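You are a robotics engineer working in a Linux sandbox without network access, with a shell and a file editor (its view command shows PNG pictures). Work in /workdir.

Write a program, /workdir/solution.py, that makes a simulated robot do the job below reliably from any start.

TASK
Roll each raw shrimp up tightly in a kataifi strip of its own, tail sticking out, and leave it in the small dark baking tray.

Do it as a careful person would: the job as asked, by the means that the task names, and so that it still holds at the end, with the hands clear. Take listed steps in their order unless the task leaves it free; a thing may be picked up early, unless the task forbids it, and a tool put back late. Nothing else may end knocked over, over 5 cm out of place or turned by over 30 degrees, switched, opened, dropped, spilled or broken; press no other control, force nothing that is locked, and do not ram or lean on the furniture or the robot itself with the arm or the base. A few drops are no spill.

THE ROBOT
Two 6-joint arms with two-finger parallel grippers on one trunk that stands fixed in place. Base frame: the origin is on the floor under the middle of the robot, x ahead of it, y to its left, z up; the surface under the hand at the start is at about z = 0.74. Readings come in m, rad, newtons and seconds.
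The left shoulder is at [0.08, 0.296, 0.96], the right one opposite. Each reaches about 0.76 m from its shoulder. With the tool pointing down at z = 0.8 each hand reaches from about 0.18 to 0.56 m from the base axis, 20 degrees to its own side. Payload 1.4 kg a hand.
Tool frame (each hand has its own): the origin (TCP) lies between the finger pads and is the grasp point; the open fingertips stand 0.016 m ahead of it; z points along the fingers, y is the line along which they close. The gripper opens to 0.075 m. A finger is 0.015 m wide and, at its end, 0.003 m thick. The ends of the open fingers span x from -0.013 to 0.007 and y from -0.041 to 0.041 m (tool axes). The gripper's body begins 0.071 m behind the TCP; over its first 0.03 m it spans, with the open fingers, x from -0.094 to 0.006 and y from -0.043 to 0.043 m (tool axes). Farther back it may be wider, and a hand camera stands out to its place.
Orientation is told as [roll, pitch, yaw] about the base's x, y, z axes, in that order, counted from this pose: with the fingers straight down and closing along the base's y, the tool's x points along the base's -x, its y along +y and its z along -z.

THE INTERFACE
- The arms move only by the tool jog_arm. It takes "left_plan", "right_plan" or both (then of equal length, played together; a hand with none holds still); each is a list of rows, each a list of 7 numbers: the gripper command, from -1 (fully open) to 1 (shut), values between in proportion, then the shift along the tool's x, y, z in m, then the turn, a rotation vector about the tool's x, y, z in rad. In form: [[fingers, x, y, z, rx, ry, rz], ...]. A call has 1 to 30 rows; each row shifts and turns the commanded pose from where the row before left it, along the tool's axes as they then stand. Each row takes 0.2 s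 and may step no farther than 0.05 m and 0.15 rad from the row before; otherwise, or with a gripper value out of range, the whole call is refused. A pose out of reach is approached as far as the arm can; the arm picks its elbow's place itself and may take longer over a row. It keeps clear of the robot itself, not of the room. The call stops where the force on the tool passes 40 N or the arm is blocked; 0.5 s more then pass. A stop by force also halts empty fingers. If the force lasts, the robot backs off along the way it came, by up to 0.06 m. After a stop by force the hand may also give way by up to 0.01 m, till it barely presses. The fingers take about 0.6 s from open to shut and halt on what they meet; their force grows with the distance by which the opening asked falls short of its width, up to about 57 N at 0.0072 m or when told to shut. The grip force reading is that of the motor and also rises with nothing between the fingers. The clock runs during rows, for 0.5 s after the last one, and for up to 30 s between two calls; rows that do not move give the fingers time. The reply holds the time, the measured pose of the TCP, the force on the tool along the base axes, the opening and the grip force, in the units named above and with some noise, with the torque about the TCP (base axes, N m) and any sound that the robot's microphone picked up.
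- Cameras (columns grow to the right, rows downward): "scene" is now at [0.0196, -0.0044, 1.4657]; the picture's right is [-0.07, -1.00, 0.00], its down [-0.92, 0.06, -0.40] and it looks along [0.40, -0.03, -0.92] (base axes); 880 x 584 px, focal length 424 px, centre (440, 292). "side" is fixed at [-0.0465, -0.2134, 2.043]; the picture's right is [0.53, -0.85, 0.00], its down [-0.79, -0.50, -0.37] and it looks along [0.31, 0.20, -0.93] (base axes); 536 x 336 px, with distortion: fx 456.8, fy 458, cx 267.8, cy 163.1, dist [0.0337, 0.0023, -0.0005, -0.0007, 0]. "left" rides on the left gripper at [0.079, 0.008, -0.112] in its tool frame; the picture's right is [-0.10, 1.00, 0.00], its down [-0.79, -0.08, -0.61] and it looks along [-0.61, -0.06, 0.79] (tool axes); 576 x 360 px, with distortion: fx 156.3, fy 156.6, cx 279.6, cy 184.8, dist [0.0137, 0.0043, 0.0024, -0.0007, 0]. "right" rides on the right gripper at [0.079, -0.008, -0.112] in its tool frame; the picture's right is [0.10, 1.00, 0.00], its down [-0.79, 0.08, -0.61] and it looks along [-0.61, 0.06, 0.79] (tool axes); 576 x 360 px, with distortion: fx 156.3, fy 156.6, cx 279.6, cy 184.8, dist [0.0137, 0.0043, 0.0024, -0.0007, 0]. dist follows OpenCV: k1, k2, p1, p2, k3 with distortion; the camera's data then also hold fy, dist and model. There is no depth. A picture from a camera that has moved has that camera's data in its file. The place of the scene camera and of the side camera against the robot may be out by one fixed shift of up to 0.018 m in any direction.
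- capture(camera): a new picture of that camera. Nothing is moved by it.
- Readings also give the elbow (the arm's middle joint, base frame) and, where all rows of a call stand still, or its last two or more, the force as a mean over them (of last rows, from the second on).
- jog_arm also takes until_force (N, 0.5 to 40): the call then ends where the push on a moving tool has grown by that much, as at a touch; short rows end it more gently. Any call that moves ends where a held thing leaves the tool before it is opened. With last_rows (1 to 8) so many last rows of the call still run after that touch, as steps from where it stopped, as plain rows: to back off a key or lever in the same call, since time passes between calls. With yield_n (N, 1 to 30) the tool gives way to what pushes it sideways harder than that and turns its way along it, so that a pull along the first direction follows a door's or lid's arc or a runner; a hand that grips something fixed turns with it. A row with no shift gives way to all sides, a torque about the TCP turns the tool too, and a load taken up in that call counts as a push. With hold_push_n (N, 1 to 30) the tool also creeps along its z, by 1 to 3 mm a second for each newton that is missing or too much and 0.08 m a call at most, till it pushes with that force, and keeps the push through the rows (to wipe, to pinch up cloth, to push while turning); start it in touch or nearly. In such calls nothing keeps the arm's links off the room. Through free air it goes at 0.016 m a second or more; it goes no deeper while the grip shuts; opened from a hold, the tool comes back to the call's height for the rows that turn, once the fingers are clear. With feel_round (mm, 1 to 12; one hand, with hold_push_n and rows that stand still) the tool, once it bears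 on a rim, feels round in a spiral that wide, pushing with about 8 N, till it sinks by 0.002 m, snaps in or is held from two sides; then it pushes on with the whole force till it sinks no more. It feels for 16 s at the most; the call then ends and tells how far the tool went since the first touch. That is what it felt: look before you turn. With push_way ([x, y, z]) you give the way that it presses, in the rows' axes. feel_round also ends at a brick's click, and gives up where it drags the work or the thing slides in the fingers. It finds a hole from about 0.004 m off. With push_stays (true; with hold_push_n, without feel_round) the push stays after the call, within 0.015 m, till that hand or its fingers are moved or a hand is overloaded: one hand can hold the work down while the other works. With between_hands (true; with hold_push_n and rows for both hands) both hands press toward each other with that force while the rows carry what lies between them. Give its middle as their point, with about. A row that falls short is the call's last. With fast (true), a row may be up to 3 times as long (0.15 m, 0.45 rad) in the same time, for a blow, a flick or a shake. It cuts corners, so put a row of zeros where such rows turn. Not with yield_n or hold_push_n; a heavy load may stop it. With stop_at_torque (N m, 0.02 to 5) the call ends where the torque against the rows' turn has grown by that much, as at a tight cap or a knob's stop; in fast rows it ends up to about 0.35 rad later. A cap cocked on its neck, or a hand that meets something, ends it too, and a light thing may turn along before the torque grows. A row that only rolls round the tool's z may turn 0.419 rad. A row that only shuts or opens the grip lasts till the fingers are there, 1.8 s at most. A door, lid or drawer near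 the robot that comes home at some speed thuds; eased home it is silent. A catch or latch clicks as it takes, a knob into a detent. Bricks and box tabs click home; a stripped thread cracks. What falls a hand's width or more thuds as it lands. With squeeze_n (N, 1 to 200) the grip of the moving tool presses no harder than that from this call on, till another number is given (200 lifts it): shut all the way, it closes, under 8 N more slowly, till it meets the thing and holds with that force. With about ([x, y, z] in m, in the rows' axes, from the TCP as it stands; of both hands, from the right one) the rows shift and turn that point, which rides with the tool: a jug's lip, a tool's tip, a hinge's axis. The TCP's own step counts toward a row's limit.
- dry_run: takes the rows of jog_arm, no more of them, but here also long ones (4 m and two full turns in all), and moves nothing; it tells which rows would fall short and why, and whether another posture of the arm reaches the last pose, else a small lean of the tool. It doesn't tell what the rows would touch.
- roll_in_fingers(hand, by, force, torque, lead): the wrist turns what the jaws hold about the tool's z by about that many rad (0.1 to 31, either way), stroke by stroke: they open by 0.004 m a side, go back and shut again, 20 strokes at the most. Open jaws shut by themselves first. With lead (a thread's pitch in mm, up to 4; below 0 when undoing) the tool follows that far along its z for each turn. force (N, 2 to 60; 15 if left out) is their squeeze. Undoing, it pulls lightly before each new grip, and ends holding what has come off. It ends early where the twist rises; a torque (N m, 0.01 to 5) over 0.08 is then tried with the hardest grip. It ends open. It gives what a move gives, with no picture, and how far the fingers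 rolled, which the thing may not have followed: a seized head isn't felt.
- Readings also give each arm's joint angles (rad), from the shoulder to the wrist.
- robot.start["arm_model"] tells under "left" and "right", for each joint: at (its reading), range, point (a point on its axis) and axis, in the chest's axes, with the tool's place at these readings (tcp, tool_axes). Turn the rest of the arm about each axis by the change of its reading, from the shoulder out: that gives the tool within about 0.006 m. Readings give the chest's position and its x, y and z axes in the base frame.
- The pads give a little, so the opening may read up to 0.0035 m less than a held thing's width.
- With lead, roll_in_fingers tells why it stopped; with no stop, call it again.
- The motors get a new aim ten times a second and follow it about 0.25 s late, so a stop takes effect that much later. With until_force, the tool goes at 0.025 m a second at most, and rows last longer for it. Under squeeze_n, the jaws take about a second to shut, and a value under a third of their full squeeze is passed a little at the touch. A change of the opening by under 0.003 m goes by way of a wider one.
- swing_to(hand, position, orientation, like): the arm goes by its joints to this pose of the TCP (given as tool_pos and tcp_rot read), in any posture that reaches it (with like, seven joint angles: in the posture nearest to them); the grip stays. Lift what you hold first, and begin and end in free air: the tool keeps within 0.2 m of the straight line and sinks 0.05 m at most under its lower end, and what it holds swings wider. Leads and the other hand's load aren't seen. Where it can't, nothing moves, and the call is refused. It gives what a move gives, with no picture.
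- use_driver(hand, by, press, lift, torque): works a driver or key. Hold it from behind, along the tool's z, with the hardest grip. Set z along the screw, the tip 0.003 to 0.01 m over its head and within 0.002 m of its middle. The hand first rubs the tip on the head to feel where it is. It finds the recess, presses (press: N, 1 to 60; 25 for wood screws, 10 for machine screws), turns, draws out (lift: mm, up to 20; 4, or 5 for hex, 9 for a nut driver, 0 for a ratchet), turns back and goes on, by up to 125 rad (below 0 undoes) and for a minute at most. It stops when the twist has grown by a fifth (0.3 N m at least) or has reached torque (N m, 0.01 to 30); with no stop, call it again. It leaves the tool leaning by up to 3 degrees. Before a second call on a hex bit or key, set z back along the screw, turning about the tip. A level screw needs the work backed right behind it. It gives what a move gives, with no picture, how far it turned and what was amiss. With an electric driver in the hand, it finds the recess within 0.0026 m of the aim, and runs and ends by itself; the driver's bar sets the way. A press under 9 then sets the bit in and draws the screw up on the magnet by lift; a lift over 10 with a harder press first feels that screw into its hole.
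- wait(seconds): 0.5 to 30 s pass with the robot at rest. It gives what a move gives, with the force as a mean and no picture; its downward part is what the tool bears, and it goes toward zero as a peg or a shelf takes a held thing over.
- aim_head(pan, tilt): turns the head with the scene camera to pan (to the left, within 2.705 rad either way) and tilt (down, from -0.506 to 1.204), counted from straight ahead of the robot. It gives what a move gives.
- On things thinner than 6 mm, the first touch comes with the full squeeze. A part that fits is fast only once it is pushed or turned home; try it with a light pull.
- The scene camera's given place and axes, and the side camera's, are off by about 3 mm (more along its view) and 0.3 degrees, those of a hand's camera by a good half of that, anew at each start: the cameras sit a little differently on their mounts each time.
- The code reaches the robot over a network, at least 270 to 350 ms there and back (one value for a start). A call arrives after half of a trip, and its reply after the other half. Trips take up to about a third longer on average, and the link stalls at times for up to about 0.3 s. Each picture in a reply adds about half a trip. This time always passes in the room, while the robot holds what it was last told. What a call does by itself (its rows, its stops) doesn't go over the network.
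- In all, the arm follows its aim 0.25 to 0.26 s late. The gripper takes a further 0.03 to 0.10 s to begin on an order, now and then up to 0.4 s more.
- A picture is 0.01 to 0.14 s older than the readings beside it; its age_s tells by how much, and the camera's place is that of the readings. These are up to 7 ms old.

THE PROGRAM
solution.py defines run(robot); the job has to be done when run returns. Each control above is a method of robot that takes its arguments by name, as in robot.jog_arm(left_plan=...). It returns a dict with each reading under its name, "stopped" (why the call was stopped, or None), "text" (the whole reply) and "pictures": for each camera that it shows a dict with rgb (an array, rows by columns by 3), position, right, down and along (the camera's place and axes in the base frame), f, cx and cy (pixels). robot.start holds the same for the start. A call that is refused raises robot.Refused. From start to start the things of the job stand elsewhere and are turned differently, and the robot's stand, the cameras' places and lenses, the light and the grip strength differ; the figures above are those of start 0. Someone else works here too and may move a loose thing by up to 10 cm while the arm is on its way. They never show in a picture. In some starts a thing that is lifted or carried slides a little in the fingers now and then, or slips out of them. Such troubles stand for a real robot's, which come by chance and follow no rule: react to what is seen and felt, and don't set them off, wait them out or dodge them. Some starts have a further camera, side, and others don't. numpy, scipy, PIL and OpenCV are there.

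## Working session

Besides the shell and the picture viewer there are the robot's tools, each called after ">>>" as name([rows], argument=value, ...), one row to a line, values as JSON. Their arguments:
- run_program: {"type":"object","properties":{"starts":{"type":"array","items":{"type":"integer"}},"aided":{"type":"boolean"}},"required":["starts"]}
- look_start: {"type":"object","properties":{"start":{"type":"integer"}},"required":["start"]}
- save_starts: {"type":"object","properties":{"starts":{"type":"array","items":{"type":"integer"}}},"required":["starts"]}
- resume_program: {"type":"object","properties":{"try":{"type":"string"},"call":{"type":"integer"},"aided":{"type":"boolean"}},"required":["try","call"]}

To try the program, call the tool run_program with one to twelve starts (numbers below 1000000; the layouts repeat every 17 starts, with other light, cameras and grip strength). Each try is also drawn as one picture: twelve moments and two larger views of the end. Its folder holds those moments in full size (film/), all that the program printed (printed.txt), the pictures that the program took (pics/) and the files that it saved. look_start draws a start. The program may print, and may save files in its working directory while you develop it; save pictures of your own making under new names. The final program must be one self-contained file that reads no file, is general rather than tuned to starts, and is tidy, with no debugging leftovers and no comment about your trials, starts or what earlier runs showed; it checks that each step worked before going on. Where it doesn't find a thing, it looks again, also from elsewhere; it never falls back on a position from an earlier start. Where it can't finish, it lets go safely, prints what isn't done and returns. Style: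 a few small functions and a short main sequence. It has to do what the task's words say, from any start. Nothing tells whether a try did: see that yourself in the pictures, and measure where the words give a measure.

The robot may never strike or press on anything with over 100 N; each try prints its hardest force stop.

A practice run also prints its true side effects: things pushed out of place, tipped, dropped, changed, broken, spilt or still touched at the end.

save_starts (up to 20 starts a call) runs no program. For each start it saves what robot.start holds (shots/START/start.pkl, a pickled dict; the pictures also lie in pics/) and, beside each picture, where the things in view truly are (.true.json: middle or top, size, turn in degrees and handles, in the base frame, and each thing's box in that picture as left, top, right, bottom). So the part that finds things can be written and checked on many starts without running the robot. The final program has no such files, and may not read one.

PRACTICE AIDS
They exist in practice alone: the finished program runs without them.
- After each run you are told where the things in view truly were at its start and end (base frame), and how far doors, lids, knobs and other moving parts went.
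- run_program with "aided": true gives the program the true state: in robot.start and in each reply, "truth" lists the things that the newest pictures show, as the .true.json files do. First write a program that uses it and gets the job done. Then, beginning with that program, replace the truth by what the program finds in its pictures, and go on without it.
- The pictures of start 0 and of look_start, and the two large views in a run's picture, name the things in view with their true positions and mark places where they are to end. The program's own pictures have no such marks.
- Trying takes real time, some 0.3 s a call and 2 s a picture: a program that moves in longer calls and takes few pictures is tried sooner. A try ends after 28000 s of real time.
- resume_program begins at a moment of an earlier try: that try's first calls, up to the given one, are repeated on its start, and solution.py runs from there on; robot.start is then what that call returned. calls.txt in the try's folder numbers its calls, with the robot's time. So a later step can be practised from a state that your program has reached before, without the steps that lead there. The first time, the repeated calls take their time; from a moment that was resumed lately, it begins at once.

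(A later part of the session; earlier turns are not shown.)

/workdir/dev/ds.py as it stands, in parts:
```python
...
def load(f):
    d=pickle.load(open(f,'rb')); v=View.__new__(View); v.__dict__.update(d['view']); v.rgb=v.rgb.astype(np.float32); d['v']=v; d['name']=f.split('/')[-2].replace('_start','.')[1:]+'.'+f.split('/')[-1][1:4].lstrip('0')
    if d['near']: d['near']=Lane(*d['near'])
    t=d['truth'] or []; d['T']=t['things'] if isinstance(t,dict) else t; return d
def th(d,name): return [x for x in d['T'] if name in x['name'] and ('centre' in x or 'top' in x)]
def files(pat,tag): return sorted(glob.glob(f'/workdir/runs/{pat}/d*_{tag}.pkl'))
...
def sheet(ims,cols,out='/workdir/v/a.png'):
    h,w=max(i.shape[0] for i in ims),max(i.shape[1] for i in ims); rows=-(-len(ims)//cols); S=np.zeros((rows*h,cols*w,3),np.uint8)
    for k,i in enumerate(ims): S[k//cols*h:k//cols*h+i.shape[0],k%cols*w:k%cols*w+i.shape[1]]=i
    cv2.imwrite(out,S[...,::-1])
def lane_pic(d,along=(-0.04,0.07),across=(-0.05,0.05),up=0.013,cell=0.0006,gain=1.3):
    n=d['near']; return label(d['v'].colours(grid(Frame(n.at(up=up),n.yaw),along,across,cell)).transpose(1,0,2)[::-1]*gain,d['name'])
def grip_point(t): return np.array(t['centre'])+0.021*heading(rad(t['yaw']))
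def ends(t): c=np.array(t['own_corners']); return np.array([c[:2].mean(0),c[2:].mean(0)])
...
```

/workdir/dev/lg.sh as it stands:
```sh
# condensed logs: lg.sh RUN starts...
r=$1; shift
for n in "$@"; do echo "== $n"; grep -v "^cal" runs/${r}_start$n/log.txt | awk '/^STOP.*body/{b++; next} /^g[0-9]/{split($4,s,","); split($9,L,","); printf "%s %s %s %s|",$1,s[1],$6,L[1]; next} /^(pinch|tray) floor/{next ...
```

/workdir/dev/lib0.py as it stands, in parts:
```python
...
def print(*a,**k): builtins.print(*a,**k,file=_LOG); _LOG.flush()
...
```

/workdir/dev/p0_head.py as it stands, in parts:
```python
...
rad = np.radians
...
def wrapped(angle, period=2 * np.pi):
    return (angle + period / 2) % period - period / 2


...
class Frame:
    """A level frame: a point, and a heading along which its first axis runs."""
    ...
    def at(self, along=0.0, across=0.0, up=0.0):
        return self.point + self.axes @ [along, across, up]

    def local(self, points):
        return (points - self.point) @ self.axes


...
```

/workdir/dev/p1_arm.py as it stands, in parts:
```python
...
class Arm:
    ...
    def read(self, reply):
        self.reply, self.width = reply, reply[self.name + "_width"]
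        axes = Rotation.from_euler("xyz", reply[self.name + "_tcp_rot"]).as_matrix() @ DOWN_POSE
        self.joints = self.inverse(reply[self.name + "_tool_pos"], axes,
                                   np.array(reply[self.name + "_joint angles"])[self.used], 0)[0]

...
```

```bash
cd /workdir; ls runs | tail -15; sh dev/lg.sh 032 $(ls runs | grep 032_ | sed 's/032_start//'); cat dev/fake.py
```

```text
031_start41
031_start46
031_start6
032_start0
032_start1
032_start10
032_start11
032_start12
032_start13
032_start16
032_start2
032_start3
032_start4
032_start5
032_start8
== 0
{'lift': 0.003, 'press': 0}
pick [-34 0 10.] floor 0.6 w20.6
pick [ 0 0 10.] floor -0.2 w20.6
laid s65,0,13 y3 a80 r66 o-0 L165,-0,-1
held right -5 5 s65,0,13 y3 a85 r59 o-1 L165,-0,-1
folded s65,0,13 y3 a199 r21 o5 L164,-0,-1
carry right [-5 0 25 10.] floor 1.6
STOP right stopped in row 2 (right hand): the force on the tool passed its limit at 40 N (the reading []
pinched s-2,-1,13 y2 a177 r19 o8 L166,-8,-3
STOP right stopped in row 6 (right hand): the held thing left the tool; the commanded pose is now the []
over s278,-89,30 y-71 a160 r25 o4 L3,160,16
left s278,-89,30 y-71 a160 r25 o4 L3,160,16
(body x1) t223
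pick [-71 0 10.] floor 2.7 w20.6
laid s68,3,14 y4 a166 r24 o5 L110,119,1
held left -5 5 s68,2,14 y4 a166 r24 o6 L110,120,1
folded s80,3,14 y0 a231 r22 o6 L97,119,1
carry left [ -5 -20 -10 10.] floor -1.5
pinched s4,-3,14 y-2 a259 r19 o5 L93,119,2
over s11,-5,21 y4 a255 r17 o6 L86,47,22
left s-2,-3,13 y0 a255 r20 o6 L84,38,20
carry right [-5 0 25 10.] floor 3.4
pinched s-0,-4,11 y1 a274 r16 o7 L84,39,17
over s28,-5,22 y-3 a306 r17 o8 L129,48,15
left s16,-5,14 y-4 a290 r16 o8 L133,45,12
g30 s15 a330 L122|g29 s14 a332 L124|g29 s16 a354 L115|g29 s22 a60 L99|g33 s22 a104 L81|g35 s31 a155 L53|g35 s22 a152 L50|g35 s34 a173 L30|g35 s33 a176 L18|g39 s24 a159 L16|g37 s24 a150 L4|t620
== 1
{'lift': 0.003, 'press': 0}
Traceback (most recent call last):
  File "solution.py", line 761, in run
    try: main(Spy(robot))
         ~~~~^^^^^^^^^^^^
  File "solution.py", line 727, in main
    board, strips, tray = survey(robot)
                          ~~~~~~^^^^^^^
  File "solution.py", line 796, in survey
    bd=things(robot,'board')[0]; t=things(robot,'tray')[0]; strips=[strip_ends(s) for s in things(robot,'strip')]
       ~~~~~~~~~~~~~~~~~~~~~^^^
IndexError: list index out of range

== 10
{'lift': 0.001, 'press': 0.001}
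pick [-62 0 10.] floor -3.1 w20.9
pick [ 4 0 10.] floor 0.8 w20.7
laid s59,-4,12 y-1 a79 r60 o4 L167,4,-1
pick [-88 0 15.] floor 4.5 w20.2
laid s57,-3,12 y7 a79 r58 o3 L164,3,-1
pick [-80 0 15.] floor 3.7 w20.4
laid s80,-1,12 y0 a82 r81 o1 L142,1,-1
pick [-88 0 10.] floor 5.2 w20.5
laid s66,-3,12 y0 a81 r67 o3 L159,3,-1
held right -5 5 s66,-3,12 y0 a81 r62 o4 L159,3,-1
folded s72,-3,12 y0 a219 r22 o5 L153,3,-1
carry right [-5 0 25 10.] floor -1.7
pinched s0,-2,14 y-1 a186 r19 o3 L153,3,1
over s31,-2,22 y0 a211 r21 o3 L148,-5,13
left s15,-4,15 y-4 a188 r22 o6 L156,-3,16
g24 s18 a248 L143|g24 s5 a270 L140|g25 s6 a279 L139|g24 s6 a285 L136|g25 s7 a289 L133|g25 s5 a292 L131|g25 s7 a293 L130|g25 s9 a298 L126|g26 s14 a321 L116|g26 s13 a3 L106|g28 s16 a47 L93|g30 s15 a82 L83|g27 s15 a146 L69|g27 s12 a180 L58|g31 s16 a217 L45|g31 s11 a248 L37|g31 s11 a268 L29|g29 s11 a292 L23|g28 s13 a324 L13|g30 s17 a342 L7|(body x1) t687
(body x2) pick [-107 0 10.] floor -7.1 w21.3
pick [ 4 0 10.] floor 1.2 w20.7
laid s68,5,13 y-1 a80 r69 o-5 L163,-5,-1
pick [-87 0 10.] floor 1.8 w21.0
laid s68,-0,13 y0 a80 r69 o0 L163,0,-1
(body x2) held left -5 5 s68,-0,13 y0 a87 r59 o3 L163,0,-1
folded s68,-0,13 y-1 a221 r24 o3 L163,0,-1
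(body x2) carry left [ -5 -35 -10 10.] floor -0.8
pinched s1,-2,14 y0 a199 r19 o3 L162,3,-0
STOP left stopped in row 10 (left hand): the held thing left the tool; the commanded pose is now the []
over s53,-4,10 y74 a132 r29 o30 L-60,18,1
left s53,-4,10 y74 a132 r29 o30 L-60,18,1
(body x8) carry right [-15 -20 25 10.] floor 28.8
(body x4) pinched s-9,-12,-19 y37 a184 r19 o37 L-36,51,-28
(body x4) over s143,-107,-30 y-4 a18 r12 o2 L-7,-14,-46
(body x2) left s143,-107,-30 y-4 a18 r12 o2 L-7,-14,-46
(body x2) t912
== 11
{'lift': 0.003, 'press': 0.001}
pick [-66 0 10.] floor -1.0 w20.9
pick [10 0 10.] floor 2.2 w20.5
laid s80,9,13 y4 a80 r81 o-9 L149,-9,1
pick [105 0 10.] floor 3.4 w20.9
laid s35,-4,13 y-6 a71 r37 o4 L171,4,1
pick [94 0 10.] floor 5.3 w20.9
laid s13,-3,18 y2 a40 r20 o3 L143,3,1
pick [101 0 10.] floor 5.0 w20.5
laid s68,1,13 y6 a81 r69 o-1 L86,-1,1
pick [106 0 10.] floor 3.3 w20.9
laid s67,-0,12 y-3 a81 r68 o0 L89,0,1
held right -5 5 s69,-1,12 y-4 a81 r68 o1 L88,1,1
folded s69,-1,12 y-4 a234 r21 o7 L88,1,1
carry right [-15 0 25 10.] floor 4.0
pinched s2,-4,9 y0 a212 r18 o8 L89,3,-3
over s24,-1,20 y-5 a254 r18 o7 L144,-0,12
left s14,1,12 y0 a260 r21 o8 L147,-4,4
g28 s13 a281 L143|g26 s12 a308 L135|g27 s16 a2 L120|g26 s21 a74 L101|g29 s17 a111 L90|g26 s17 a178 L73|g27 s18 a228 L57|g32 s16 a273 L42|g29 s16 a325 L28|g28 s22 a44 L5|t530
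pick [19 0 10.] floor 6.2 STOP left stopped in row 7 (left hand): the held thing left the tool; the commanded pose is now the  []
w0.0
pick [15 0 10.] floor 1.5 w20.5
pick [ 7 0 10.] floor 3.1 w20.5
laid s55,-6,11 y0 a78 r56 o6 L176,6,1
pick [-80 0 10.] floor 4.5 w20.5
laid s62,-5,11 y0 a79 r63 o5 L168,5,1
pick [-80 0 10.] floor 4.3 w20.9
laid s70,-1,11 y1 a80 r71 o1 L161,1,1
held left -35 5 s70,-1,11 y1 a96 r64 o2 L161,1,1
folded s72,-2,11 y5 a239 r34 o-1 L157,3,1
carry left [-15 0 5 10.] floor 4.2
pinched s-0,-3,9 y2 a287 r24 o-2 L157,0,-3
over s13,-4,19 y10 a303 r25 o-0 L136,-0,1
left s-2,-4,11 y-1 a250 r26 o-2 L151,0,1
carry right [-15 0 25 10.] floor 1.6
pinched s-1,1,9 y-1 a275 r18 o-4 L153,2,-1
over s36,-2,20 y2 a318 r15 o-4 L151,-10,2
left s17,-3,11 y-6 a280 r18 o-4 L160,-9,15
g26 s12 a296 L151|g26 s11 a287 L150|g26 s8 a289 L149|g26 s8 a297 L147|g24 s7 a297 L146|g24 s7 a303 L144|g23 s6 a300 L143|g24 s9 a295 L139|g26 s7 a298 L138|g25 s8 a302 L133|g25 s8 a300 L131|g25 s11 a299 L126|g26 s12 a309 L126|g26 s10 a307 L126|g24 s10 a297 L125|g24 s10 a302 L123|g25 s7 a292 L124|g25 s12 a288 L118|g25 s9 a310 L121|g25 s11 a305 L117|t1215
== 12
{'lift': 0.001, 'press': 0.001}
pick [-96 0 10.] floor 4.4 w20.7
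pick [ 4 0 10.] floor 2.6 w21.1
laid s55,2,13 y0 a76 r57 o-2 L173,-2,1
pick [-89 0 10.] floor 5.9 w20.8
laid s57,0,13 y4 a76 r59 o-0 L171,-0,1
pick [-85 0 10.] floor 5.7 w21.5
laid s59,-3,13 y0 a77 r61 o3 L169,3,1
pick [-90 0 10.] floor 6.0 w20.8
laid s81,-1,12 y0 a81 r82 o1 L151,1,1
pick [-89 0 10.] floor 5.5 w19.2
laid s68,1,10 y9 a81 r69 o-1 L162,-1,1
pick [-81 0 10.] floor 5.3 w21.1
laid s60,2,10 y-4 a80 r61 o-2 L171,-2,1
pick [-95 0 10.] floor 5.7 w20.8
laid s62,-6,12 y-4 a78 r63 o6 L168,6,1
pick [-94 0 10.] floor 5.7 w19.5
laid s62,1,12 y-4 a79 r63 o-1 L167,-1,1
held right -40 5 s62,1,12 y-4 a90 r59 o1 L167,-1,1
folded s63,1,12 y2 a239 r26 o2 L165,-1,1
carry right [-15 0 25 10.] floor 2.3
pinched s-0,-1,10 y0 a286 r16 o3 L166,-3,-1
over s29,4,24 y-3 a323 r18 o1 L152,16,11
left s13,3,12 y2 a287 r17 o2 L158,15,15
g27 s13 a317 L151|g27 s21 a34 L138|g25 s11 a67 L131|g25 s13 a103 L122|g26 s11 a132 L115|g27 s11 a151 L109|g26 s9 a180 L105|g26 s11 a199 L98|g28 s14 a224 L89|g26 s16 a262 L79|g28 s15 a312 L68|g28 s11 a344 L60|g29 s10 a15 L53|g29 s13 a64 L42|g26 s12 a93 L33|g30 s13 a113 L26|g30 s17 a162 L13|g30 s17 a181 L7|t771
pick [56 0 10.] floor -0.7 w20.7
pick [ 3 0 10.] floor 2.5 w20.8
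laid s50,2,13 y-2 a76 r51 o-2 L175,-2,1
pick [86 0 10.] floor 3.9 w20.6
laid s77,-8,12 y-3 a80 r78 o8 L147,8,1
pick [-94 0 10.] floor 5.3 w20.3
laid s74,3,11 y0 a82 r74 o-3 L145,-3,1
pick [-92 0 10.] floor 3.6 w20.6
laid s66,-0,10 y0 a82 r66 o0 L153,0,1
held left -40 5 s65,-0,10 y0 a92 r61 o0 L154,0,1
folded s67,-0,11 y0 a249 r29 o-2 L152,0,1
carry left [-15 0 -10 10.] floor 3.5
pinched s1,2,8 y-1 a262 r15 o-4 L151,0,-2
over s14,2,16 y3 a261 r13 o-2 L155,-23,6
left s2,-1,11 y-5 a264 r15 o-3 L159,-26,2
== 13
{'lift': 0.003, 'press': 0.001}
STOP left  ['w 20 (row 20: joint 4 at its end (1 is at the shoulder); short by 0.008 m and 0.035 rad)']
STOP left  ['w 2 (row 2: joint 4 at its end (1 is at the shoulder); short by 0.005 m and 0.017 rad)']
pick [-42 0 10.] floor 5.4 w21.1
pick [-2 0 10.] floor 4.0 STOP left stopped in row 7 (left hand): the held thing left the tool; the commanded pose is now the  []
w0.0
pick [ 1 0 10.] floor 3.8 w20.8
laid s56,0,13 y1 a76 r57 o-0 L173,-0,1
pick [-91 0 10.] floor 6.0 w20.9
laid s78,-5,13 y-3 a79 r79 o5 L133,5,1
pick [-96 0 10.] floor 7.9 w20.5
laid s69,-10,10 y4 a69 r75 o10 L134,10,1
pick [-87 0 10.] floor 7.9 STOP left stopped in row 7 (left hand): the held thing left the tool; the commanded pose is now the  []
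w0.0
STOP left  ['w 14 (row 14: joint 4 at its end (1 is at the shoulder); short by 0.011 m and 0.035 rad)']
pick [-92 0 10.] floor 6.6 w20.5
laid s65,-6,11 y-3 a64 r73 o6 L140,6,1
pick [-95 0 10.] floor 7.9 w20.8
laid s71,-1,10 y0 a67 r77 o1 L135,1,1
AttributeError: 'NoneType' object has no attribute 'sin'

The above exception was the direct cause of the following exception:

Traceback (most recent call last):
  File "solution.py", line 761, in run
    try: main(Spy(robot))
         ~~~~^^^^^^^^^^^^
  File "solution.py", line 733, in main
    roll_up(left, right, board, lane, tray, second)
    ~~~~~~~^^^^^^^^^^^^^^^^^^^^^^^^^^^^^^^^^^^^^^^^
  File "solution.py", line 711, in roll_up
    roll = fold_flap([left, right] if second else [right, left], board, lane)
  File "solution.py", line 576, in fold_flap
    arm = handier(arms, places)
  File "solution.py", line 441, in handier
    leans = [arm.least_lean(*places(arm)) for arm in arms]
                             ~~~~~~^^^^^
  File "solution.py", line 574, in places
    return [lane.hand(arm, 0.0, 0.0, tilt), lane.hand(arm, 0.01, 0.05, tilt), *flap_path(arm, lane, 0.01, tilt, FLAP)[::6]]
            ~~~~~~~~~^^^^^^^^^^^^^^^^^^^^^
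== 16
{'lift': 0.003, 'press': 0}
(body x1) pick [101 0 10.] floor 5.4 w20.5
pick [-1 0 10.] floor 3.6 w20.8
laid s42,-2,13 y-3 a74 r44 o2 L168,2,-1
pick [-95 0 10.] floor 7.4 w21.1
laid s74,2,13 y-1 a81 r75 o-2 L138,-2,-1
pick [-93 0 10.] floor 7.8 w20.5
laid s84,-12,10 y29 a84 r84 o12 L107,12,1
pick [-61 0 10.] floor 6.0 w21.1
laid s81,5,12 y4 a82 r82 o-5 L114,-5,1
pick [-87 0 10.] floor 7.9 w24.0
laid s38,1,16 y2 a68 r41 o-1 L97,-1,1
pick [-88 0 10.] floor 6.2 STOP left stopped in row 5 (left hand): the held thing left the tool; the commanded pose is now the  []
w17.3
STOP left stopped in row 4 (left hand): the held thing left the tool; the commanded pose is now the  []
pick [-90 0 10.] floor 7.4 w20.8
laid s61,3,10 y0 a82 r61 o-3 L75,-3,1
pick [-91 0 10.] floor 8.0 w20.8
laid s75,4,11 y-1 a82 r75 o-4 L62,-4,1
pick [-93 0 10.] floor 6.6 w20.8
laid s69,1,10 y-1 a83 r69 o-1 L69,-1,1
held right -5 5 s69,1,10 y-1 a82 r59 o0 L69,-1,1
folded s69,1,10 y-1 a271 r21 o3 L69,-1,1
carry right [-15 0 25 10.] floor 4.3
pinched s0,-1,7 y0 a274 r22 o3 L68,-0,-3
over s28,-4,19 y-9 a303 r19 o3 L106,-37,3
left s11,-4,12 y-4 a276 r27 o4 L110,-36,3
g24 s8 a278 L107|g27 s8 a280 L105|g24 s5 a289 L101|g26 s3 a295 L99|g25 s3 a297 L97|g25 s4 a302 L94|g27 s6 a298 L92|g25 s6 a306 L90|g27 s10 a320 L85|g28 s8 a338 L83|g28 s9 a348 L80|g26 s10 a13 L75|g27 s10 a30 L71|g28 s9 a41 L67|g28 s8 a94 L56|g29 s8 a114 L45|g27 s8 a140 L41|g24 s13 a213 L25|g27 s11 a226 L17|g28 s11 a225 L17|(body x9) t845
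pick [-69 0 10.] floor -0.3 w21.1
pick [ 0 0 10.] floor 3.9 w20.8
laid s49,6,13 y0 a76 r50 o-6 L180,-6,-1
pick [-91 0 10.] floor 4.5 w20.8
laid s56,9,13 y0 a78 r57 o-9 L173,-9,-1
pick [-91 0 10.] floor 5.1 w21.1
laid s50,4,13 y0 a77 r52 o-4 L176,-4,-1
pick [-91 0 10.] floor 4.4 w21.1
laid s57,6,12 y0 a79 r58 o-6 L162,-6,-1
pick [-90 0 10.] floor 4.8 w20.2
laid s58,2,11 y8 a80 r58 o-2 L160,-2,-2
pick [-82 0 10.] floor 5.2 w21.1
== 2
{'lift': 0.001, 'press': 0}
Traceback (most recent call last):
  File "solution.py", line 761, in run
    try: main(Spy(robot))
         ~~~~^^^^^^^^^^^^
  File "solution.py", line 730, in main
    board, strips, tray = survey(robot)
                          ~~~~~~^^^^^^^
  File "solution.py", line 796, in survey
    bd=things(robot,'board')[0]; t=things(robot,'tray')[0]; strips=[strip_ends(s) for s in things(robot,'strip')]
       ~~~~~~~~~~~~~~~~~~~~~^^^
IndexError: list index out of range

== 3
{'lift': 0.001, 'press': 0}
(body x2) pick [-41 0 10.] floor 20.1 w37.8
(body x2) pick [-41 0 10.] floor 21.3 w38.2
(body x2) pick [-44 0 10.] floor 17.0 w37.8
(body x2) pick [-49 0 10.] floor 9.0 w21.1
pick [-4 0 10.] floor 0.5 w21.1
laid s70,1,13 y2 a80 r71 o-1 L159,-1,-1
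held right -5 5 s70,1,13 y2 a84 r66 o2 L159,-1,-1
folded s70,1,13 y1 a239 r24 o2 L159,-1,-1
carry right [-5 0 25 10.] floor -0.7
pinched s-2,-1,14 y1 a234 r16 o-1 L161,-3,-0
over s28,-1,23 y0 a263 r16 o-1 L155,-7,12
left s15,-4,15 y0 a270 r18 o-2 L155,-4,17
g27 s14 a297 L149|g25 s12 a312 L146|g28 s12 a336 L138|g25 s19 a34 L124|g25 s15 a86 L111|g29 s17 a123 L101|g27 s19 a189 L85|g28 s12 a218 L76|g30 s9 a243 L70|g30 s12 a289 L61|g27 s2 a285 L60|g28 s0 a285 L61|g28 s-1 a284 L60|g28 s-2 a287 L60|g28 s-2 a285 L60|g28 s0 a289 L59|g28 s0 a294 L59|g28 s-1 a293 L58|g28 s0 a299 L57|g27 s-1 a301 L57|t647
pick [96 0 10.] floor 1.2 w20.7
pick [-5 0 10.] floor 1.2 w21.1
laid s67,1,13 y2 a80 r68 o-1 L164,-1,-1
held left -5 5 s67,0,13 y2 a85 r56 o-0 L164,-0,-1
folded s68,0,12 y1 a235 r22 o2 L163,-0,-1
carry left [ -5 -20 -10 10.] floor -1.3
pinched s1,-1,13 y0 a234 r15 o2 L162,-3,0
over s12,-3,21 y8 a224 r15 o4 L167,-2,2
left s3,-4,13 y3 a229 r14 o5 L166,0,2
carry right [-5 0 25 15.] floor 2.3
pinched s-0,-2,10 y1 a228 r16 o4 L166,-6,-1
over s30,-3,21 y3 a247 r14 o5 L153,18,17
left s14,-1,16 y0 a234 r15 o4 L156,19,21
g26 s12 a278 L149|g25 s13 a299 L143|g24 s12 a328 L136|g25 s14 a330 L129|g24 s19 a26 L117|g27 s23 a102 L100|g28 s18 a151 L86|g26 s17 a196 L73|g27 s18 a231 L59|g30 s19 a267 L45|g29 s16 a314 L35|g29 s21 a9 L17|g29 s22 a50 L4|t1125
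== 4
{'lift': 0.003, 'press': 0.001}
pick [-66 0 10.] floor 4.5 w20.9
pick [-1 0 10.] floor 0.7 w20.5
laid s68,-0,13 y2 a80 r69 o0 L161,0,-1
held right -5 5 s68,-0,13 y2 a83 r61 o2 L161,0,-1
folded s68,-0,13 y1 a235 r19 o7 L161,0,-1
carry right [-5 0 25 10.] floor 0.8
pinched s-0,-4,12 y0 a226 r12 o6 L161,-2,-2
over s28,-7,19 y-4 a251 r14 o5 L154,-2,9
left s14,-8,12 y-1 a249 r17 o6 L155,-5,14
g28 s13 a281 L149|g24 s8 a307 L142|g26 s10 a320 L139|g24 s13 a357 L129|g26 s10 a23 L123|g27 s14 a69 L113|g28 s11 a111 L104|g28 s8 a133 L98|g27 s6 a147 L95|g27 s3 a156 L93|g27 s3 a148 L92|g26 s2 a154 L90|g26 s2 a152 L88|g27 s3 a155 L87|g27 s4 a152 L85|g27 s4 a149 L85|g27 s4 a151 L83|g27 s6 a155 L82|g27 s13 a192 L73|g26 s17 a250 L58|t596
(body x2) pick [85 0 10.] floor -0.1 w20.9
pick [-4 0 10.] floor 0.8 w20.9
laid s78,6,13 y8 a81 r79 o-6 L153,-6,-1
pick [-84 0 10.] floor 3.0 w20.9
laid s68,1,13 y0 a80 r69 o-1 L163,-1,-1
(body x2) held left -5 5 s68,1,13 y0 a79 r64 o-0 L163,-1,-1
folded s68,-0,12 y1 a256 r18 o1 L163,0,-1
(body x2) carry left [ -5 -20 -10 10.] floor 1.3
pinched s0,0,12 y2 a240 r14 o1 L163,-3,-2
over s14,-0,19 y8 a238 r15 o2 L166,16,-4
left s-5,-2,13 y4 a210 r16 o2 L177,19,1
(body x8) carry right [-5 0 25 10.] floor 31.3
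(body x3) pinched s-0,-1,-18 y2 a210 r16 o2 L178,12,-30
over s129,-101,-34 y-3 a93 r10 o-7 L-52,0,-47
left s129,-101,-34 y-3 a93 r10 o-7 L-52,0,-47
t880
== 5
{'lift': 0.001, 'press': 0}
pick [-42 0 10.] floor -0.2 w21.0
pick [-10 0 10.] floor 0.3 w21.1
laid s79,8,11 y-1 a69 r85 o-8 L139,-8,1
pick [-98 0 10.] floor 3.0 w20.5
laid s74,-10,12 y1 a67 r81 o10 L144,10,1
pick [-95 0 10.] floor 3.7 w19.7
laid s68,-0,12 y0 a64 r76 o0 L151,0,1
held right -25 5 s68,-0,12 y0 a61 r64 o0 L151,0,1
folded s69,2,12 y0 a62 r64 o-2 L150,-2,1
(body x1) held right -29 5 s62,0,12 y0 a81 r61 o-0 L150,0,1
folded s68,-0,12 y1 a95 r22 o0 L145,1,1
carry right [-15 0 25 10.] floor 2.7
pinched s1,1,9 y0 a90 r14 o-1 L145,-2,-2
over s29,5,19 y0 a131 r13 o-0 L134,-6,8
left s21,4,10 y6 a124 r16 o-1 L136,-6,-1
g23 s11 a195 L65|g27 s8 a252 L65|g23 s3 a279 L64|g24 s2 a279 L63|g24 s5 a279 L62|g27 s8 a283 L59|g24 s4 a285 L56|g27 s6 a285 L55|g25 s7 a287 L54|g25 s6 a289 L50|g24 s8 a289 L47|g24 s9 a293 L42|g25 s9 a301 L34|g26 s15 a328 L22|g29 s25 a33 L5|t604
pick [73 0 10.] floor -5.3 w20.6
pick [-11 0 10.] floor 0.3 w20.6
laid s69,3,13 y0 a79 r71 o-3 L161,-3,1
held left -35 5 s69,3,13 y0 a92 r66 o-2 L161,-3,1
folded s69,3,13 y0 a250 r28 o-8 L161,-3,1
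carry left [-15 0 -10 10.] floor 0.2
pinched s-0,4,13 y0 a283 r26 o-8 L161,-3,1
over s13,-0,20 y7 a285 r26 o-5 L142,-8,1
left s4,-2,13 y-3 a277 r23 o-8 L150,-7,2
carry right [-15 0 25 10.] floor 2.8
pinched s-3,3,9 y-4 a282 r21 o-8 L153,-1,-1
over s31,6,17 y-1 a312 r23 o-6 L148,-10,14
left s13,3,11 y1 a280 r26 o-5 L154,-9,14
g25 s16 a297 L148|g25 s16 a296 L143|g26 s19 a334 L130|g24 s25 a52 L111|g28 s25 a97 L96|g28 s22 a160 L80|g28 s21 a210 L64|g29 s20 a265 L48|g28 s17 a312 L36|g28 s28 a32 L12|t1016
== 8
{'lift': 0.001, 'press': 0.001}
pick [37 0 10.] floor 3.0 w20.9
pick [ 1 0 10.] floor 2.5 w20.9
laid s54,-1,13 y1 a76 r56 o1 L175,1,1
pick [-86 0 10.] floor 5.7 w20.5
laid s34,-6,13 y10 a71 r36 o6 L175,6,1
pick [-76 0 10.] floor 5.2 w20.5
laid s79,-7,13 y4 a81 r80 o7 L131,7,1
pick [-83 0 20.] floor 5.0 w21.6
laid s18,-23,21 y6 a43 r27 o23 L133,23,1
pick [-89 0 15.] floor 6.3 w20.5
laid s61,1,10 y11 a82 r61 o-1 L89,-1,1
pick [-84 0 20.] floor 4.3 w20.5
laid s74,-10,12 y0 a82 r75 o10 L75,10,1
pick [-95 0 25.] floor 4.9 w20.2
laid s71,7,12 y3 a82 r72 o-7 L74,-7,1
pick [-92 0 20.] floor 2.9 w19.1
laid s60,8,9 y0 a83 r60 o-8 L80,-8,1
pick [-96 0 20.] floor 3.1 w20.5
laid s57,4,8 y-1 a83 r57 o-4 L82,-4,1
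STUCK the shrimp will not lie across its strip
"""kinematic stand-in for the robot: catches slips of the pen before a real run"""
import pickle,sys,json,glob,os,numpy as np
from scipy.spatial.transform import Rotation as Rot
sys.path.insert(0,'/workdir/dev'); from lib0 import Kin,rot,rv,rpy_of
class Fake:
    is_fake=True
    class Refused(Exception): pass
    def __init__(s,n):
        s.start=pickle.load(open(f'/workdir/shots/{n}/start.pkl','rb')); T={}
        for f in glob.glob(f'/workdir/shots/{n}/pics/*.true.json'):
            for t in json.load(open(f))['things']: T[(t['name'],tuple(t.get('centre',t.get('top'))))]=t
        s.start['truth']=list(T.values()); s.st=dict(s.start); s.t=0; s.bad=[]
        s.K={h:Kin(s.start['arm_model'][h],np.array(s.start['chest position'])) for h in('left','right')}
        s.c={h:(np.array(s.start[h+'_tool_pos']),rot(s.start[h+'_tcp_rot'])) for h in s.K}
    def jog_arm(s,left_plan=None,right_plan=None,**kw):
        for h,pl in(('left',left_plan),('right',right_plan)):
            if pl is None: continue
            assert 1<=len(pl)<=30; p,R=s.c[h]; q=s.st[h+'_joint angles']
            for r in pl:
                assert -1<=r[0]<=1 and np.linalg.norm(r[1:4])<=(0.15 if kw.get("fast") else 0.05) and np.linalg.norm(r[4:])<=0.15,r
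                p=p+R@r[1:4]; R=R@rv(r[4:]); q,e=s.K[h].ik(p,R,q)
                if e>1e-3: s.bad.append((h,np.round(p,2).tolist(),round(e*1000)))
            s.c[h]=p,R; s.st.update({h+'_joint angles':list(q),h+'_tool_pos':list(p),h+'_tcp_rot':list(rpy_of(R)),h+'_width':max(0.02 if r[0]==1 else 0,(1-r[0])/2*0.075)}); s.t+=0.2*len(pl)+0.8
        s.st.update({h+'_wrist_force':[0,0,20*(s.c[h][0][2]<0.778)] for h in s.c}); s.st['time_s']=s.t; s.st['text']=''; return dict(s.st)
    def capture(s,camera):
        c=dict(s.start['pictures'][camera])
        if camera in s.c:
            p0,R0=np.array(s.start[camera+'_tool_pos']),rot(s.start[camera+'_tcp_rot']); p,R=s.c[camera]; Q=R@R0.T
            c['position']=p+Q@(c['position']-p0)
            for k in('right','down','along'): c[k]=Q@c[k]
        return {'pictures':{camera:c},'truth':s.start['truth'],'text':'','stopped':None}
    def aim_head(s,**k): return dict(s.st)
    def wait(s,**k): return dict(s.st)
if __name__=='__main__':
    os.makedirs('/tmp/f',exist_ok=True); os.chdir('/tmp/f')
    for n in sys.argv[1:]:
        g={}; exec(open('/workdir/solution.py').read(),g); r=Fake(int(n)); g['run'](r); print("==",n,"time",round(r.t),"|".join(l.strip() for l in open("log.txt") if any(k in l for k in ("pick","held","carry","STUCK","Error","File"))).replace(" floor","").replace("  "," ")[:600].replace(' 0.0','').replace(' w20.0','').replace('.','').replace('pick','p').replace('carry','c').replace('right','R').replace('left','L'),len(r.bad) or '',max(r.bad,key=lambda b:b[2],default=''))
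```

```bash
cd /workdir; ls runs/032_start5 | head -100 | tr '\n' ' '; ls runs/032_start5/film; ls runs/032_start*/d*_roll.pkl | wc -l;  ls runs/032_start*/d*_end.pkl | wc -l;  ls runs/032_start*/d*_shrimp.pkl | wc -l; ls runs/032_start*/d*_tray.pkl | wc -l; cat dev/mont.py; cat runs/032_start5/log.txt | head -40
```

```text
calls.txt d001_scene.pkl d002_scene.pkl d003_scene.pkl d004_shrimp.pkl d005_shrimp.pkl d006_shrimp.pkl d007_end.pkl d008_shrimp.pkl d009_shrimp.pkl d010_end.pkl d011_shrimp.pkl d012_shrimp.pkl d013_end.pkl d014_shrimp.pkl d015_end.pkl d016_shrimp.pkl d017_roll.pkl d018_end.pkl d019_shrimp.pkl d020_roll.pkl d021_tray.pkl d022_roll.pkl d023_roll.pkl d024_roll.pkl d025_roll.pkl d026_roll.pkl d027_roll.pkl d028_roll.pkl d029_roll.pkl d030_roll.pkl d031_roll.pkl d032_roll.pkl d033_roll.pkl d034_roll.pkl d035_roll.pkl d036_roll.pkl d037_roll.pkl d038_roll.pkl d040_scene.pkl d041_shrimp.pkl d042_shrimp.pkl d043_shrimp.pkl d044_end.pkl d045_shrimp.pkl d046_end.pkl d047_shrimp.pkl d048_roll.pkl d049_roll.pkl d050_tray.pkl d051_roll.pkl d052_roll.pkl d053_roll.pkl d054_roll.pkl d055_roll.pkl d056_roll.pkl d057_roll.pkl d058_roll.pkl d059_roll.pkl d060_roll.pkl d061_roll.pkl d062_roll.pkl d064_scene.pkl film film.png log.txt pics printed.txt snap039.png snap063.png solution.py 00_0s.png
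01_45s.png
02_69s.png
03_119s.png
04_167s.png
05_270s.png
06_372s.png
07_542s.png
08_612s.png
09_754s.png
10_881s.png
11_1027s.png
257
82
190
16
import sys
from PIL import Image, ImageDraw
def mont(files,out,cols=2,scale=1.0,crop=None,label=True):
    ims=[]
    for f in files:
        im=Image.open(f).convert('RGB') if isinstance(f,str) else f
        if crop: im=im.crop(crop)
        im=im.resize((int(im.width*scale),int(im.height*scale)),Image.BICUBIC)
        if label and isinstance(f,str) and "snap" not in f: ImageDraw.Draw(im).text((3,3),f.split('/')[-1],fill=(0,255,0))
        ims.append(im)
    w=max(i.width for i in ims);h=max(i.height for i in ims)
    W=Image.new('RGB',(w*cols,h*((len(ims)+cols-1)//cols)))
    for j,im in enumerate(ims): W.paste(im,((j%cols)*w,(j//cols)*h))
    W.save(out)
if __name__=='__main__':
    out,cols,scale,crop=sys.argv[1:5]
    mont(sys.argv[5:],out,int(cols),float(scale),None if crop=='-' else tuple(map(int,crop.split(','))))
{'lift': 0.001, 'press': 0}
cal 183 cal 113 cal 156 cal 155 left [-0.6  0.   0.4 -0.8 -1.1 -1.5] [-0.6 -0.8 -0.1]
cal 172 cal 109 cal 138 cal 157 right [-0.7 -0.   0.1 -0.3 -0.2 -0.4] [-0.6  4.9  2.8]
pick [-42.   0.  10.] floor -0.2 w21.0
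pick [-10.   0.  10.] floor 0.3 w21.1
laid w75 tip71,60 s79,8,11 y-1 a69 r85 o-8 L139,-8,1
pick [-98.   0.  10.] floor 3.0 w20.5
laid w75 tip69,62 s74,-10,12 y1 a67 r81 o10 L144,10,1
pick [-95.   0.  10.] floor 3.7 w19.7
laid w75 tip66,62 s68,-0,12 y0 a64 r76 o0 L151,0,1
held right -25 5 w0 tip12,10 s68,-0,12 y0 a61 r64 o0 L151,0,1
folded w12 tip90,44 s69,2,12 y0 a62 r64 o-2 L150,-2,1
STOP right  ["ow 6 (row 6: the arm would meet the robot's body; short by 0.003 m and 0.017 rad)"]
held right -29 5 w2 tip18,12 s62,0,12 y0 a81 r61 o-0 L150,0,1
folded w12 tip72,53 s68,-0,12 y1 a95 r22 o0 L145,1,1
tray floor 1.7
carry right [-15.   0.  25.  10.] floor 2.7
pinched w23 tip-0,12 s1,1,9 y0 a90 r14 o-1 L145,-2,-2
over w22 tip26,21 s29,5,19 y0 a131 r13 o-0 L134,-6,8
left w29 tip21,34 s21,4,10 y6 a124 r16 o-1 L136,-6,-1
g23 w16 tip24,30 s11,12,10 y-7 a195 r21 o-10 L65,-33,2
g27 w33 tip26,31 s8,7,10 y0 a252 r33 o-8 L65,-28,2
g23 w30 tip25,30 s3,4,10 y0 a279 r41 o-10 L64,-27,2
g24 w30 tip25,31 s2,6,10 y-1 a279 r42 o-11 L63,-29,2
g24 w30 tip25,31 s5,5,10 y-1 a279 r41 o-10 L62,-28,2
g27 w30 tip28,31 s8,1,11 y0 a283 r40 o-7 L59,-25,2
g24 w30 tip25,31 s4,4,12 y0 a285 r40 o-9 L56,-28,2
g27 w30 tip29,32 s6,-0,12 y0 a285 r39 o-4 L55,-25,2
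g25 w31 tip27,30 s7,-1,13 y0 a287 r38 o-4 L54,-24,2
g25 w31 tip27,31 s6,2,14 y0 a289 r36 o-7 L50,-26,2
g24 w30 tip27,31 s8,3,14 y2 a289 r34 o-9 L47,-27,2
g24 w30 tip26,30 s9,3,14 y4 a293 r29 o-7 L42,-26,2
g25 w31 tip26,32 s9,4,15 y3 a301 r24 o-7 L34,-28,2
g26 w31 tip27,30 s15,5,17 y7 a328 r18 o-7 L22,-28,2
g29 w34 tip28,32 s25,5,14 y4 a33 r14 o-7 L5,-28,2
t604
pick [73.  0. 10.] floor -5.3 w20.6
pick [-11.   0.  10.] floor 0.3 w20.6
laid w75 tip66,63 s69,3,13 y0 a79 r71 o-3 L161,-3,1
held left -35 5 w2 tip8,9 s69,3,13 y0 a92 r66 o-2 L161,-3,1
```

View /workdir/runs/032_start5/film.png

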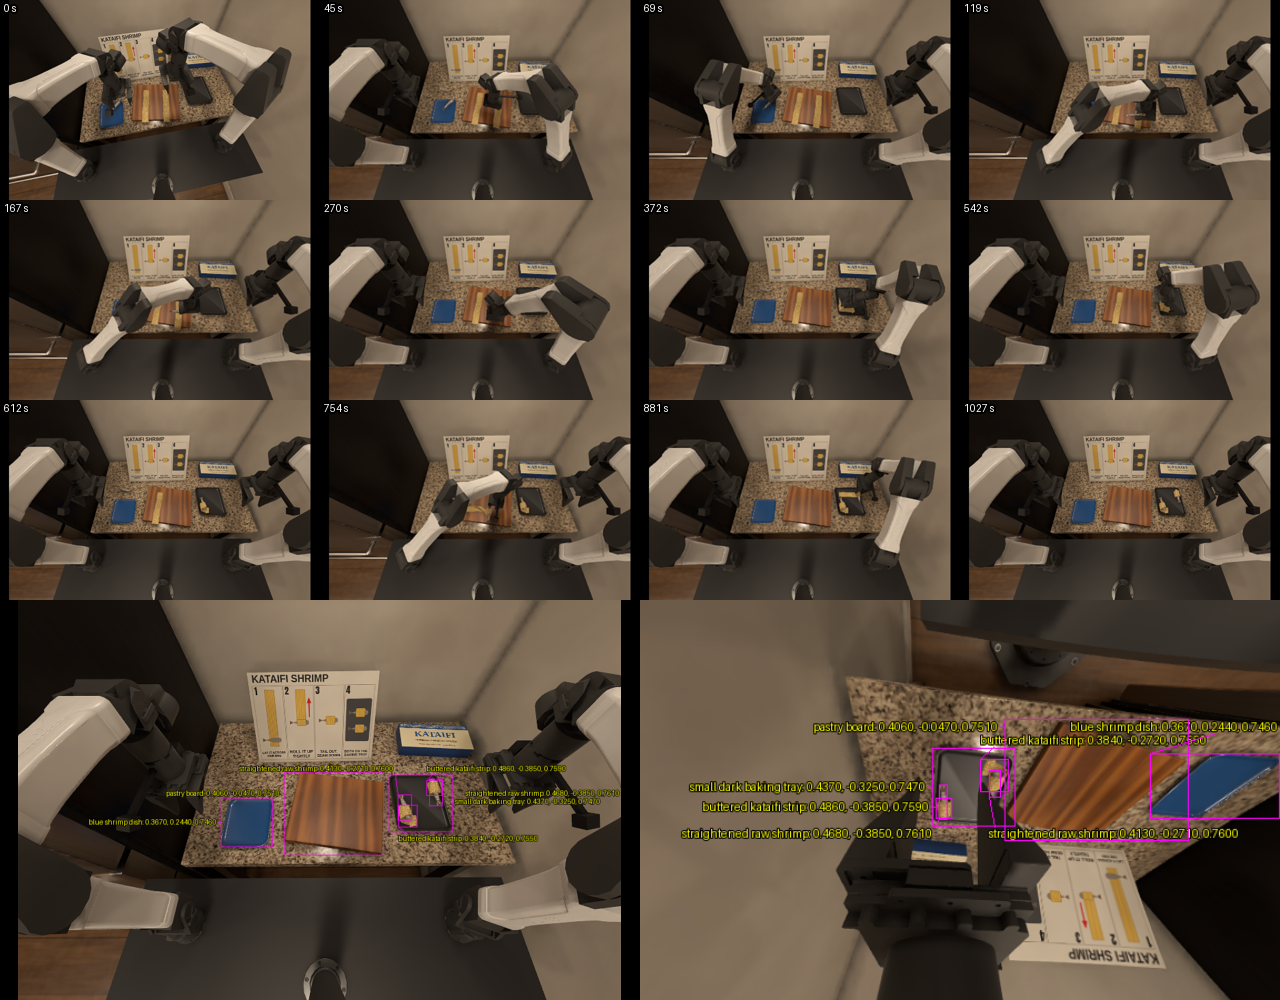

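```bash
cd /workdir; cat > /tmp/a.py <<'E'
exec(open('/workdir/dev/ds.py').read())
fs=files('032_start12','roll')[:20:2]+files('032_start5','roll')[-13::2]+files('032_start3','roll')[:2]+files('032_start11','roll')[:1]
sheet([lane_pic(load(f),along=(-0.04,0.11),across=(-0.055,0.055),cell=0.0006) for f in fs],5)
E
python3 /tmp/a.py
```

```text
(no output)
```

View /workdir/v/a.png

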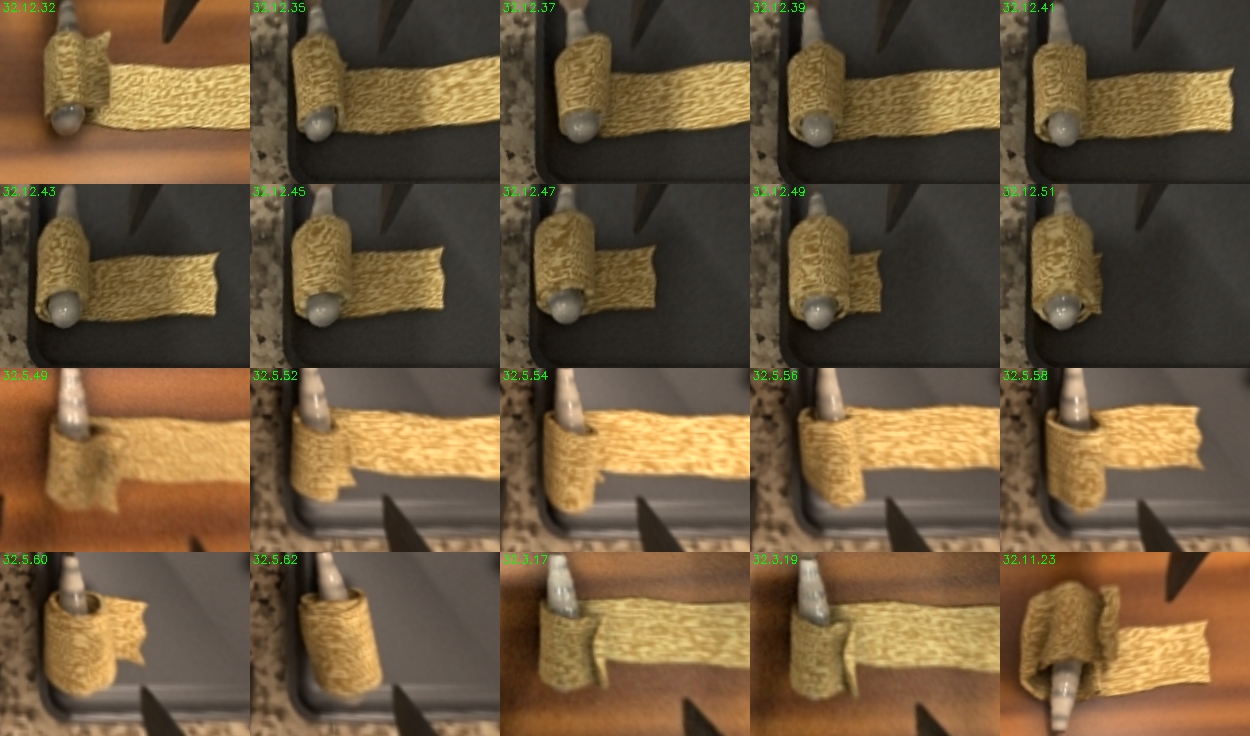

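```bash
cd /workdir; cat > /tmp/a.py <<'E'
exec(open('/workdir/dev/ds.py').read())
for st in (0,3,4,5,10,11,12,16):
    out=[];last=None
    for f in files('032_start%d'%st,'roll'):
        d=load(f); n=d['near']
        if n.point[2]>0.756: continue
        t=th(d,'tray')
        if not t: continue
        t=t[0]; tray=Frame(t.get('centre',t.get('top')),wrapped(rad(t['yaw']+90),np.pi))
        sh=min(th(d,'raw'),key=lambda t:np.linalg.norm(grip_point(t)-n.point)); c=grip_point(sh)
        loc=tray.local(c); gap=0.085-abs(loc[1])   # centre of roll to outer edge
        s=n.local(c)
        sg=np.sign(loc[1]); wallpt=tray.at(loc[0],sg*0.085)
        if last is None or abs(wrapped(n.yaw-last))>0.5: out.append('\n%d:'%st); n0=n
        last=n.yaw
        k=min((ends(x)[::d['way']] for x in th(d,'strip')),key=lambda k:np.linalg.norm(k[0]-c)); dd=n.local(k[0])-s
        out.append('w%.0f g%.0f z%.0f a%.0f L%.0f|'%(n0.local(wallpt)[0]*1000+16.5,gap*1000,(c[2]-0.744)*1000,np.degrees(np.arctan2(-dd[0],-dd[2]))%360,(n.local(k[1])-s)[0]*1000))
    print(''.join(out),end='')
E
python3 /tmp/a.py
```

```text
0:w170 g-111 z31 a160 L3|
0:w-0 g19 z15 a298 L133|w-0 g18 z15 a330 L122|w-0 g17 z19 a332 L124|w-0 g19 z18 a354 L115|w-1 g27 z18 a64 L98|w-1 g26 z16 a104 L81|w-1 g25 z16 a110 L63|w3 g22 z18 a148 L50|w4 g28 z16 a146 L35|w3 g23 z16 a134 L30|w4 g23 z16 a157 L16|w5 g23 z16 a150 L4|
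3:w-0 g18 z13 a270 L155|w2 g15 z13 a297 L149|w-0 g15 z15 a312 L146|w-1 g16 z16 a336 L138|w-2 g24 z16 a34 L124|w-3 g21 z15 a86 L111|w-5 g25 z15 a123 L101|w-7 g29 z13 a189 L85|w-12 g28 z12 a218 L76|w-13 g26 z13 a243 L70|w-13 g28 z14 a289 L61|w-18 g23 z14 a285 L60|w-18 g21 z14 a285 L61|w-19 g20 z14 a286 L60|w-18 g19 z14 a287 L60|w-18 g18 z14 a288 L60|w-14 g17 z14 a289 L59|w-14 g17 z14 a294 L59|w-14 g16 z14 a293 L58|w-14 g16 z14 a297 L58|
3:w-1 g18 z13 a234 L156|w0 g15 z14 a278 L149|w-1 g17 z13 a299 L143|w0 g15 z15 a328 L136|w2 g15 z16 a330 L129|w1 g21 z16 a26 L117|w3 g23 z12 a102 L100|w2 g19 z13 a151 L86|w2 g18 z14 a196 L73|w3 g18 z14 a231 L59|w3 g18 z14 a268 L46|w2 g17 z18 a314 L35|w2 g22 z18 a9 L17|w3 g22 z17 a50 L4|
4:w-0 g17 z13 a249 L155|w-0 g16 z13 a281 L149|w-5 g16 z15 a307 L142|w-3 g16 z15 a320 L139|w-4 g19 z16 a357 L129|w-6 g19 z17 a23 L123|w-6 g23 z15 a69 L113|w-6 g20 z14 a111 L104|w-9 g20 z14 a133 L98|w-11 g19 z14 a147 L95|w-11 g16 z15 a154 L93|w-11 g17 z15 a148 L92|w-13 g18 z14 a154 L90|w-13 g18 z15 a152 L88|w-12 g17 z14 a155 L87|w-12 g18 z15 a154 L85|w-12 g19 z14 a149 L85|w-12 g19 z14 a149 L83|w-10 g18 z14 a159 L83|w-11 g27 z15 a192 L73|
5:w-0 g24 z13 a126 L136|w-9 g22 z12 a191 L66|w-9 g20 z12 a281 L65|w-11 g17 z12 a279 L64|w-11 g16 z12 a279 L63|w-7 g15 z12 a279 L62|w-4 g15 z13 a283 L59|w-8 g15 z14 a285 L56|w-4 g13 z14 a285 L55|w-3 g13 z15 a287 L54|w-4 g13 z16 a289 L50|w-2 g13 z16 a289 L47|w-3 g15 z16 a293 L42|w-6 g18 z17 a301 L34|w-3 g19 z18 a322 L24|w-6 g34 z16 a34 L5|
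5:w1 g15 z13 a280 L154|w4 g15 z17 a297 L148|w4 g15 z16 a296 L143|w7 g16 z16 a334 L130|w6 g22 z14 a52 L111|w6 g22 z14 a97 L96|w6 g19 z13 a160 L80|w6 g18 z14 a210 L64|w6 g17 z15 a265 L48|w6 g14 z20 a312 L36|w6 g28 z17 a41 L11|
10:w-0 g18 z12 a188 L156|w-0 g21 z11 a250 L142|w-9 g17 z11 a270 L140|w-8 g16 z11 a279 L139|w-7 g15 z11 a285 L136|w-6 g15 z12 a289 L133|w-7 g14 z13 a292 L131|w-5 g14 z13 a293 L130|w-4 g16 z14 a298 L126|w-4 g21 z15 a321 L116|w-4 g20 z17 a3 L106|w-4 g23 z15 a47 L93|w-4 g22 z16 a82 L83|w-4 g22 z16 a146 L69|w-4 g19 z16 a180 L58|w-4 g23 z15 a217 L45|w-4 g18 z15 a248 L37|w-4 g18 z16 a268 L29|w-4 g18 z17 a292 L23|w-4 g20 z17 a324 L13|
11:w-0 g17 z12 a260 L147|w1 g15 z14 a281 L143|w1 g14 z15 a308 L135|w-0 g19 z13 a2 L120|w2 g22 z13 a74 L101|w2 g18 z16 a111 L90|w1 g19 z16 a178 L73|w1 g20 z16 a229 L57|w1 g18 z15 a273 L42|w1 g18 z18 a325 L28|w1 g24 z16 a44 L5|
11:w-0 g20 z11 a280 L160|w-3 g18 z11 a296 L151|w-3 g17 z11 a287 L150|w-6 g16 z11 a289 L149|w-6 g16 z12 a297 L147|w-7 g16 z12 a297 L146|w-7 g16 z12 a303 L144|w-7 g16 z12 a300 L143|w-5 g17 z11 a295 L139|w-7 g17 z11 a298 L138|w-9 g20 z11 a302 L133|w-9 g20 z10 a300 L131|w-9 g23 z10 a299 L126|w-9 g24 z11 a309 L126|w-9 g22 z11 a307 L126|w-9 g22 z11 a297 L125|w-11 g23 z11 a302 L123|w-12 g22 z11 a292 L124|w-12 g27 z11 a288 L118|w-12 g23 z12 a310 L121|
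12:w0 g16 z12 a287 L158|w0 g16 z13 a317 L151|w0 g24 z15 a34 L138|w-6 g20 z16 a67 L131|w-5 g21 z16 a103 L122|w-6 g20 z16 a132 L115|w-6 g20 z16 a151 L109|w-6 g18 z16 a180 L105|w-6 g20 z16 a199 L98|w-4 g21 z15 a224 L89|w-2 g21 z14 a262 L79|w-1 g19 z13 a312 L68|w-4 g18 z15 a344 L60|w-4 g17 z16 a15 L53|w-4 g20 z16 a64 L42|w-5 g20 z16 a93 L33|w-5 g21 z17 a113 L26|w-5 g20 z18 a141 L18|w-5 g25 z18 a181 L7|
12:w-0 g22 z10 a296 L161|w-1 g17 z12 a323 L153|w2 g18 z13 a360 L147|w-2 g21 z14 a54 L139|w-3 g20 z14 a81 L130|w-0 g17 z15 a120 L124|w2 g25 z15 a175 L108|w2 g24 z15 a240 L90|w1 g21 z15 a275 L80|w2 g20 z14 a325 L67|w1 g25 z14 a25 L54|w1 g22 z12 a87 L39|w1 g23 z14 a107 L26|w1 g22 z15 a139 L10|
16:w-2 g16 z12 a276 L110|w-5 g15 z11 a278 L107|w-4 g15 z12 a280 L105|w-6 g14 z14 a289 L101|w-7 g13 z14 a295 L99|w-8 g14 z15 a300 L97|w-8 g15 z15 a302 L94|w-7 g16 z14 a298 L92|w-7 g16 z15 a306 L90|w-8 g21 z16 a320 L85|w-7 g18 z17 a338 L83|w-6 g18 z17 a348 L80|w-8 g20 z19 a13 L75|w-9 g21 z19 a29 L71|w-9 g21 z19 a41 L67|w-9 g19 z15 a94 L56|w-9 g20 z15 a114 L45|w-9 g20 z15 a140 L41|w-9 g18 z15 a180 L32|w-5 g19 z12 a226 L17|
16:w-0 g17 z10 a287 L156|w-1 g14 z14 a304 L150|w-2 g16 z15 a322 L144|w-5 g16 z15 a343 L134|w-5 g26 z15 a57 L122|w-6 g22 z14 a103 L110|w-7 g23 z14 a138 L102|w-7 g21 z13 a175 L92|w-4 g25 z11 a206 L80|w-3 g19 z12 a230 L73|w-4 g19 z13 a265 L66|w-3 g18 z14 a296 L57|w-5 g19 z15 a332 L48|w-3 g17 z17 a2 L41|w-4 g24 z14 a71 L23|w-4 g21 z12 a125 L11|
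```

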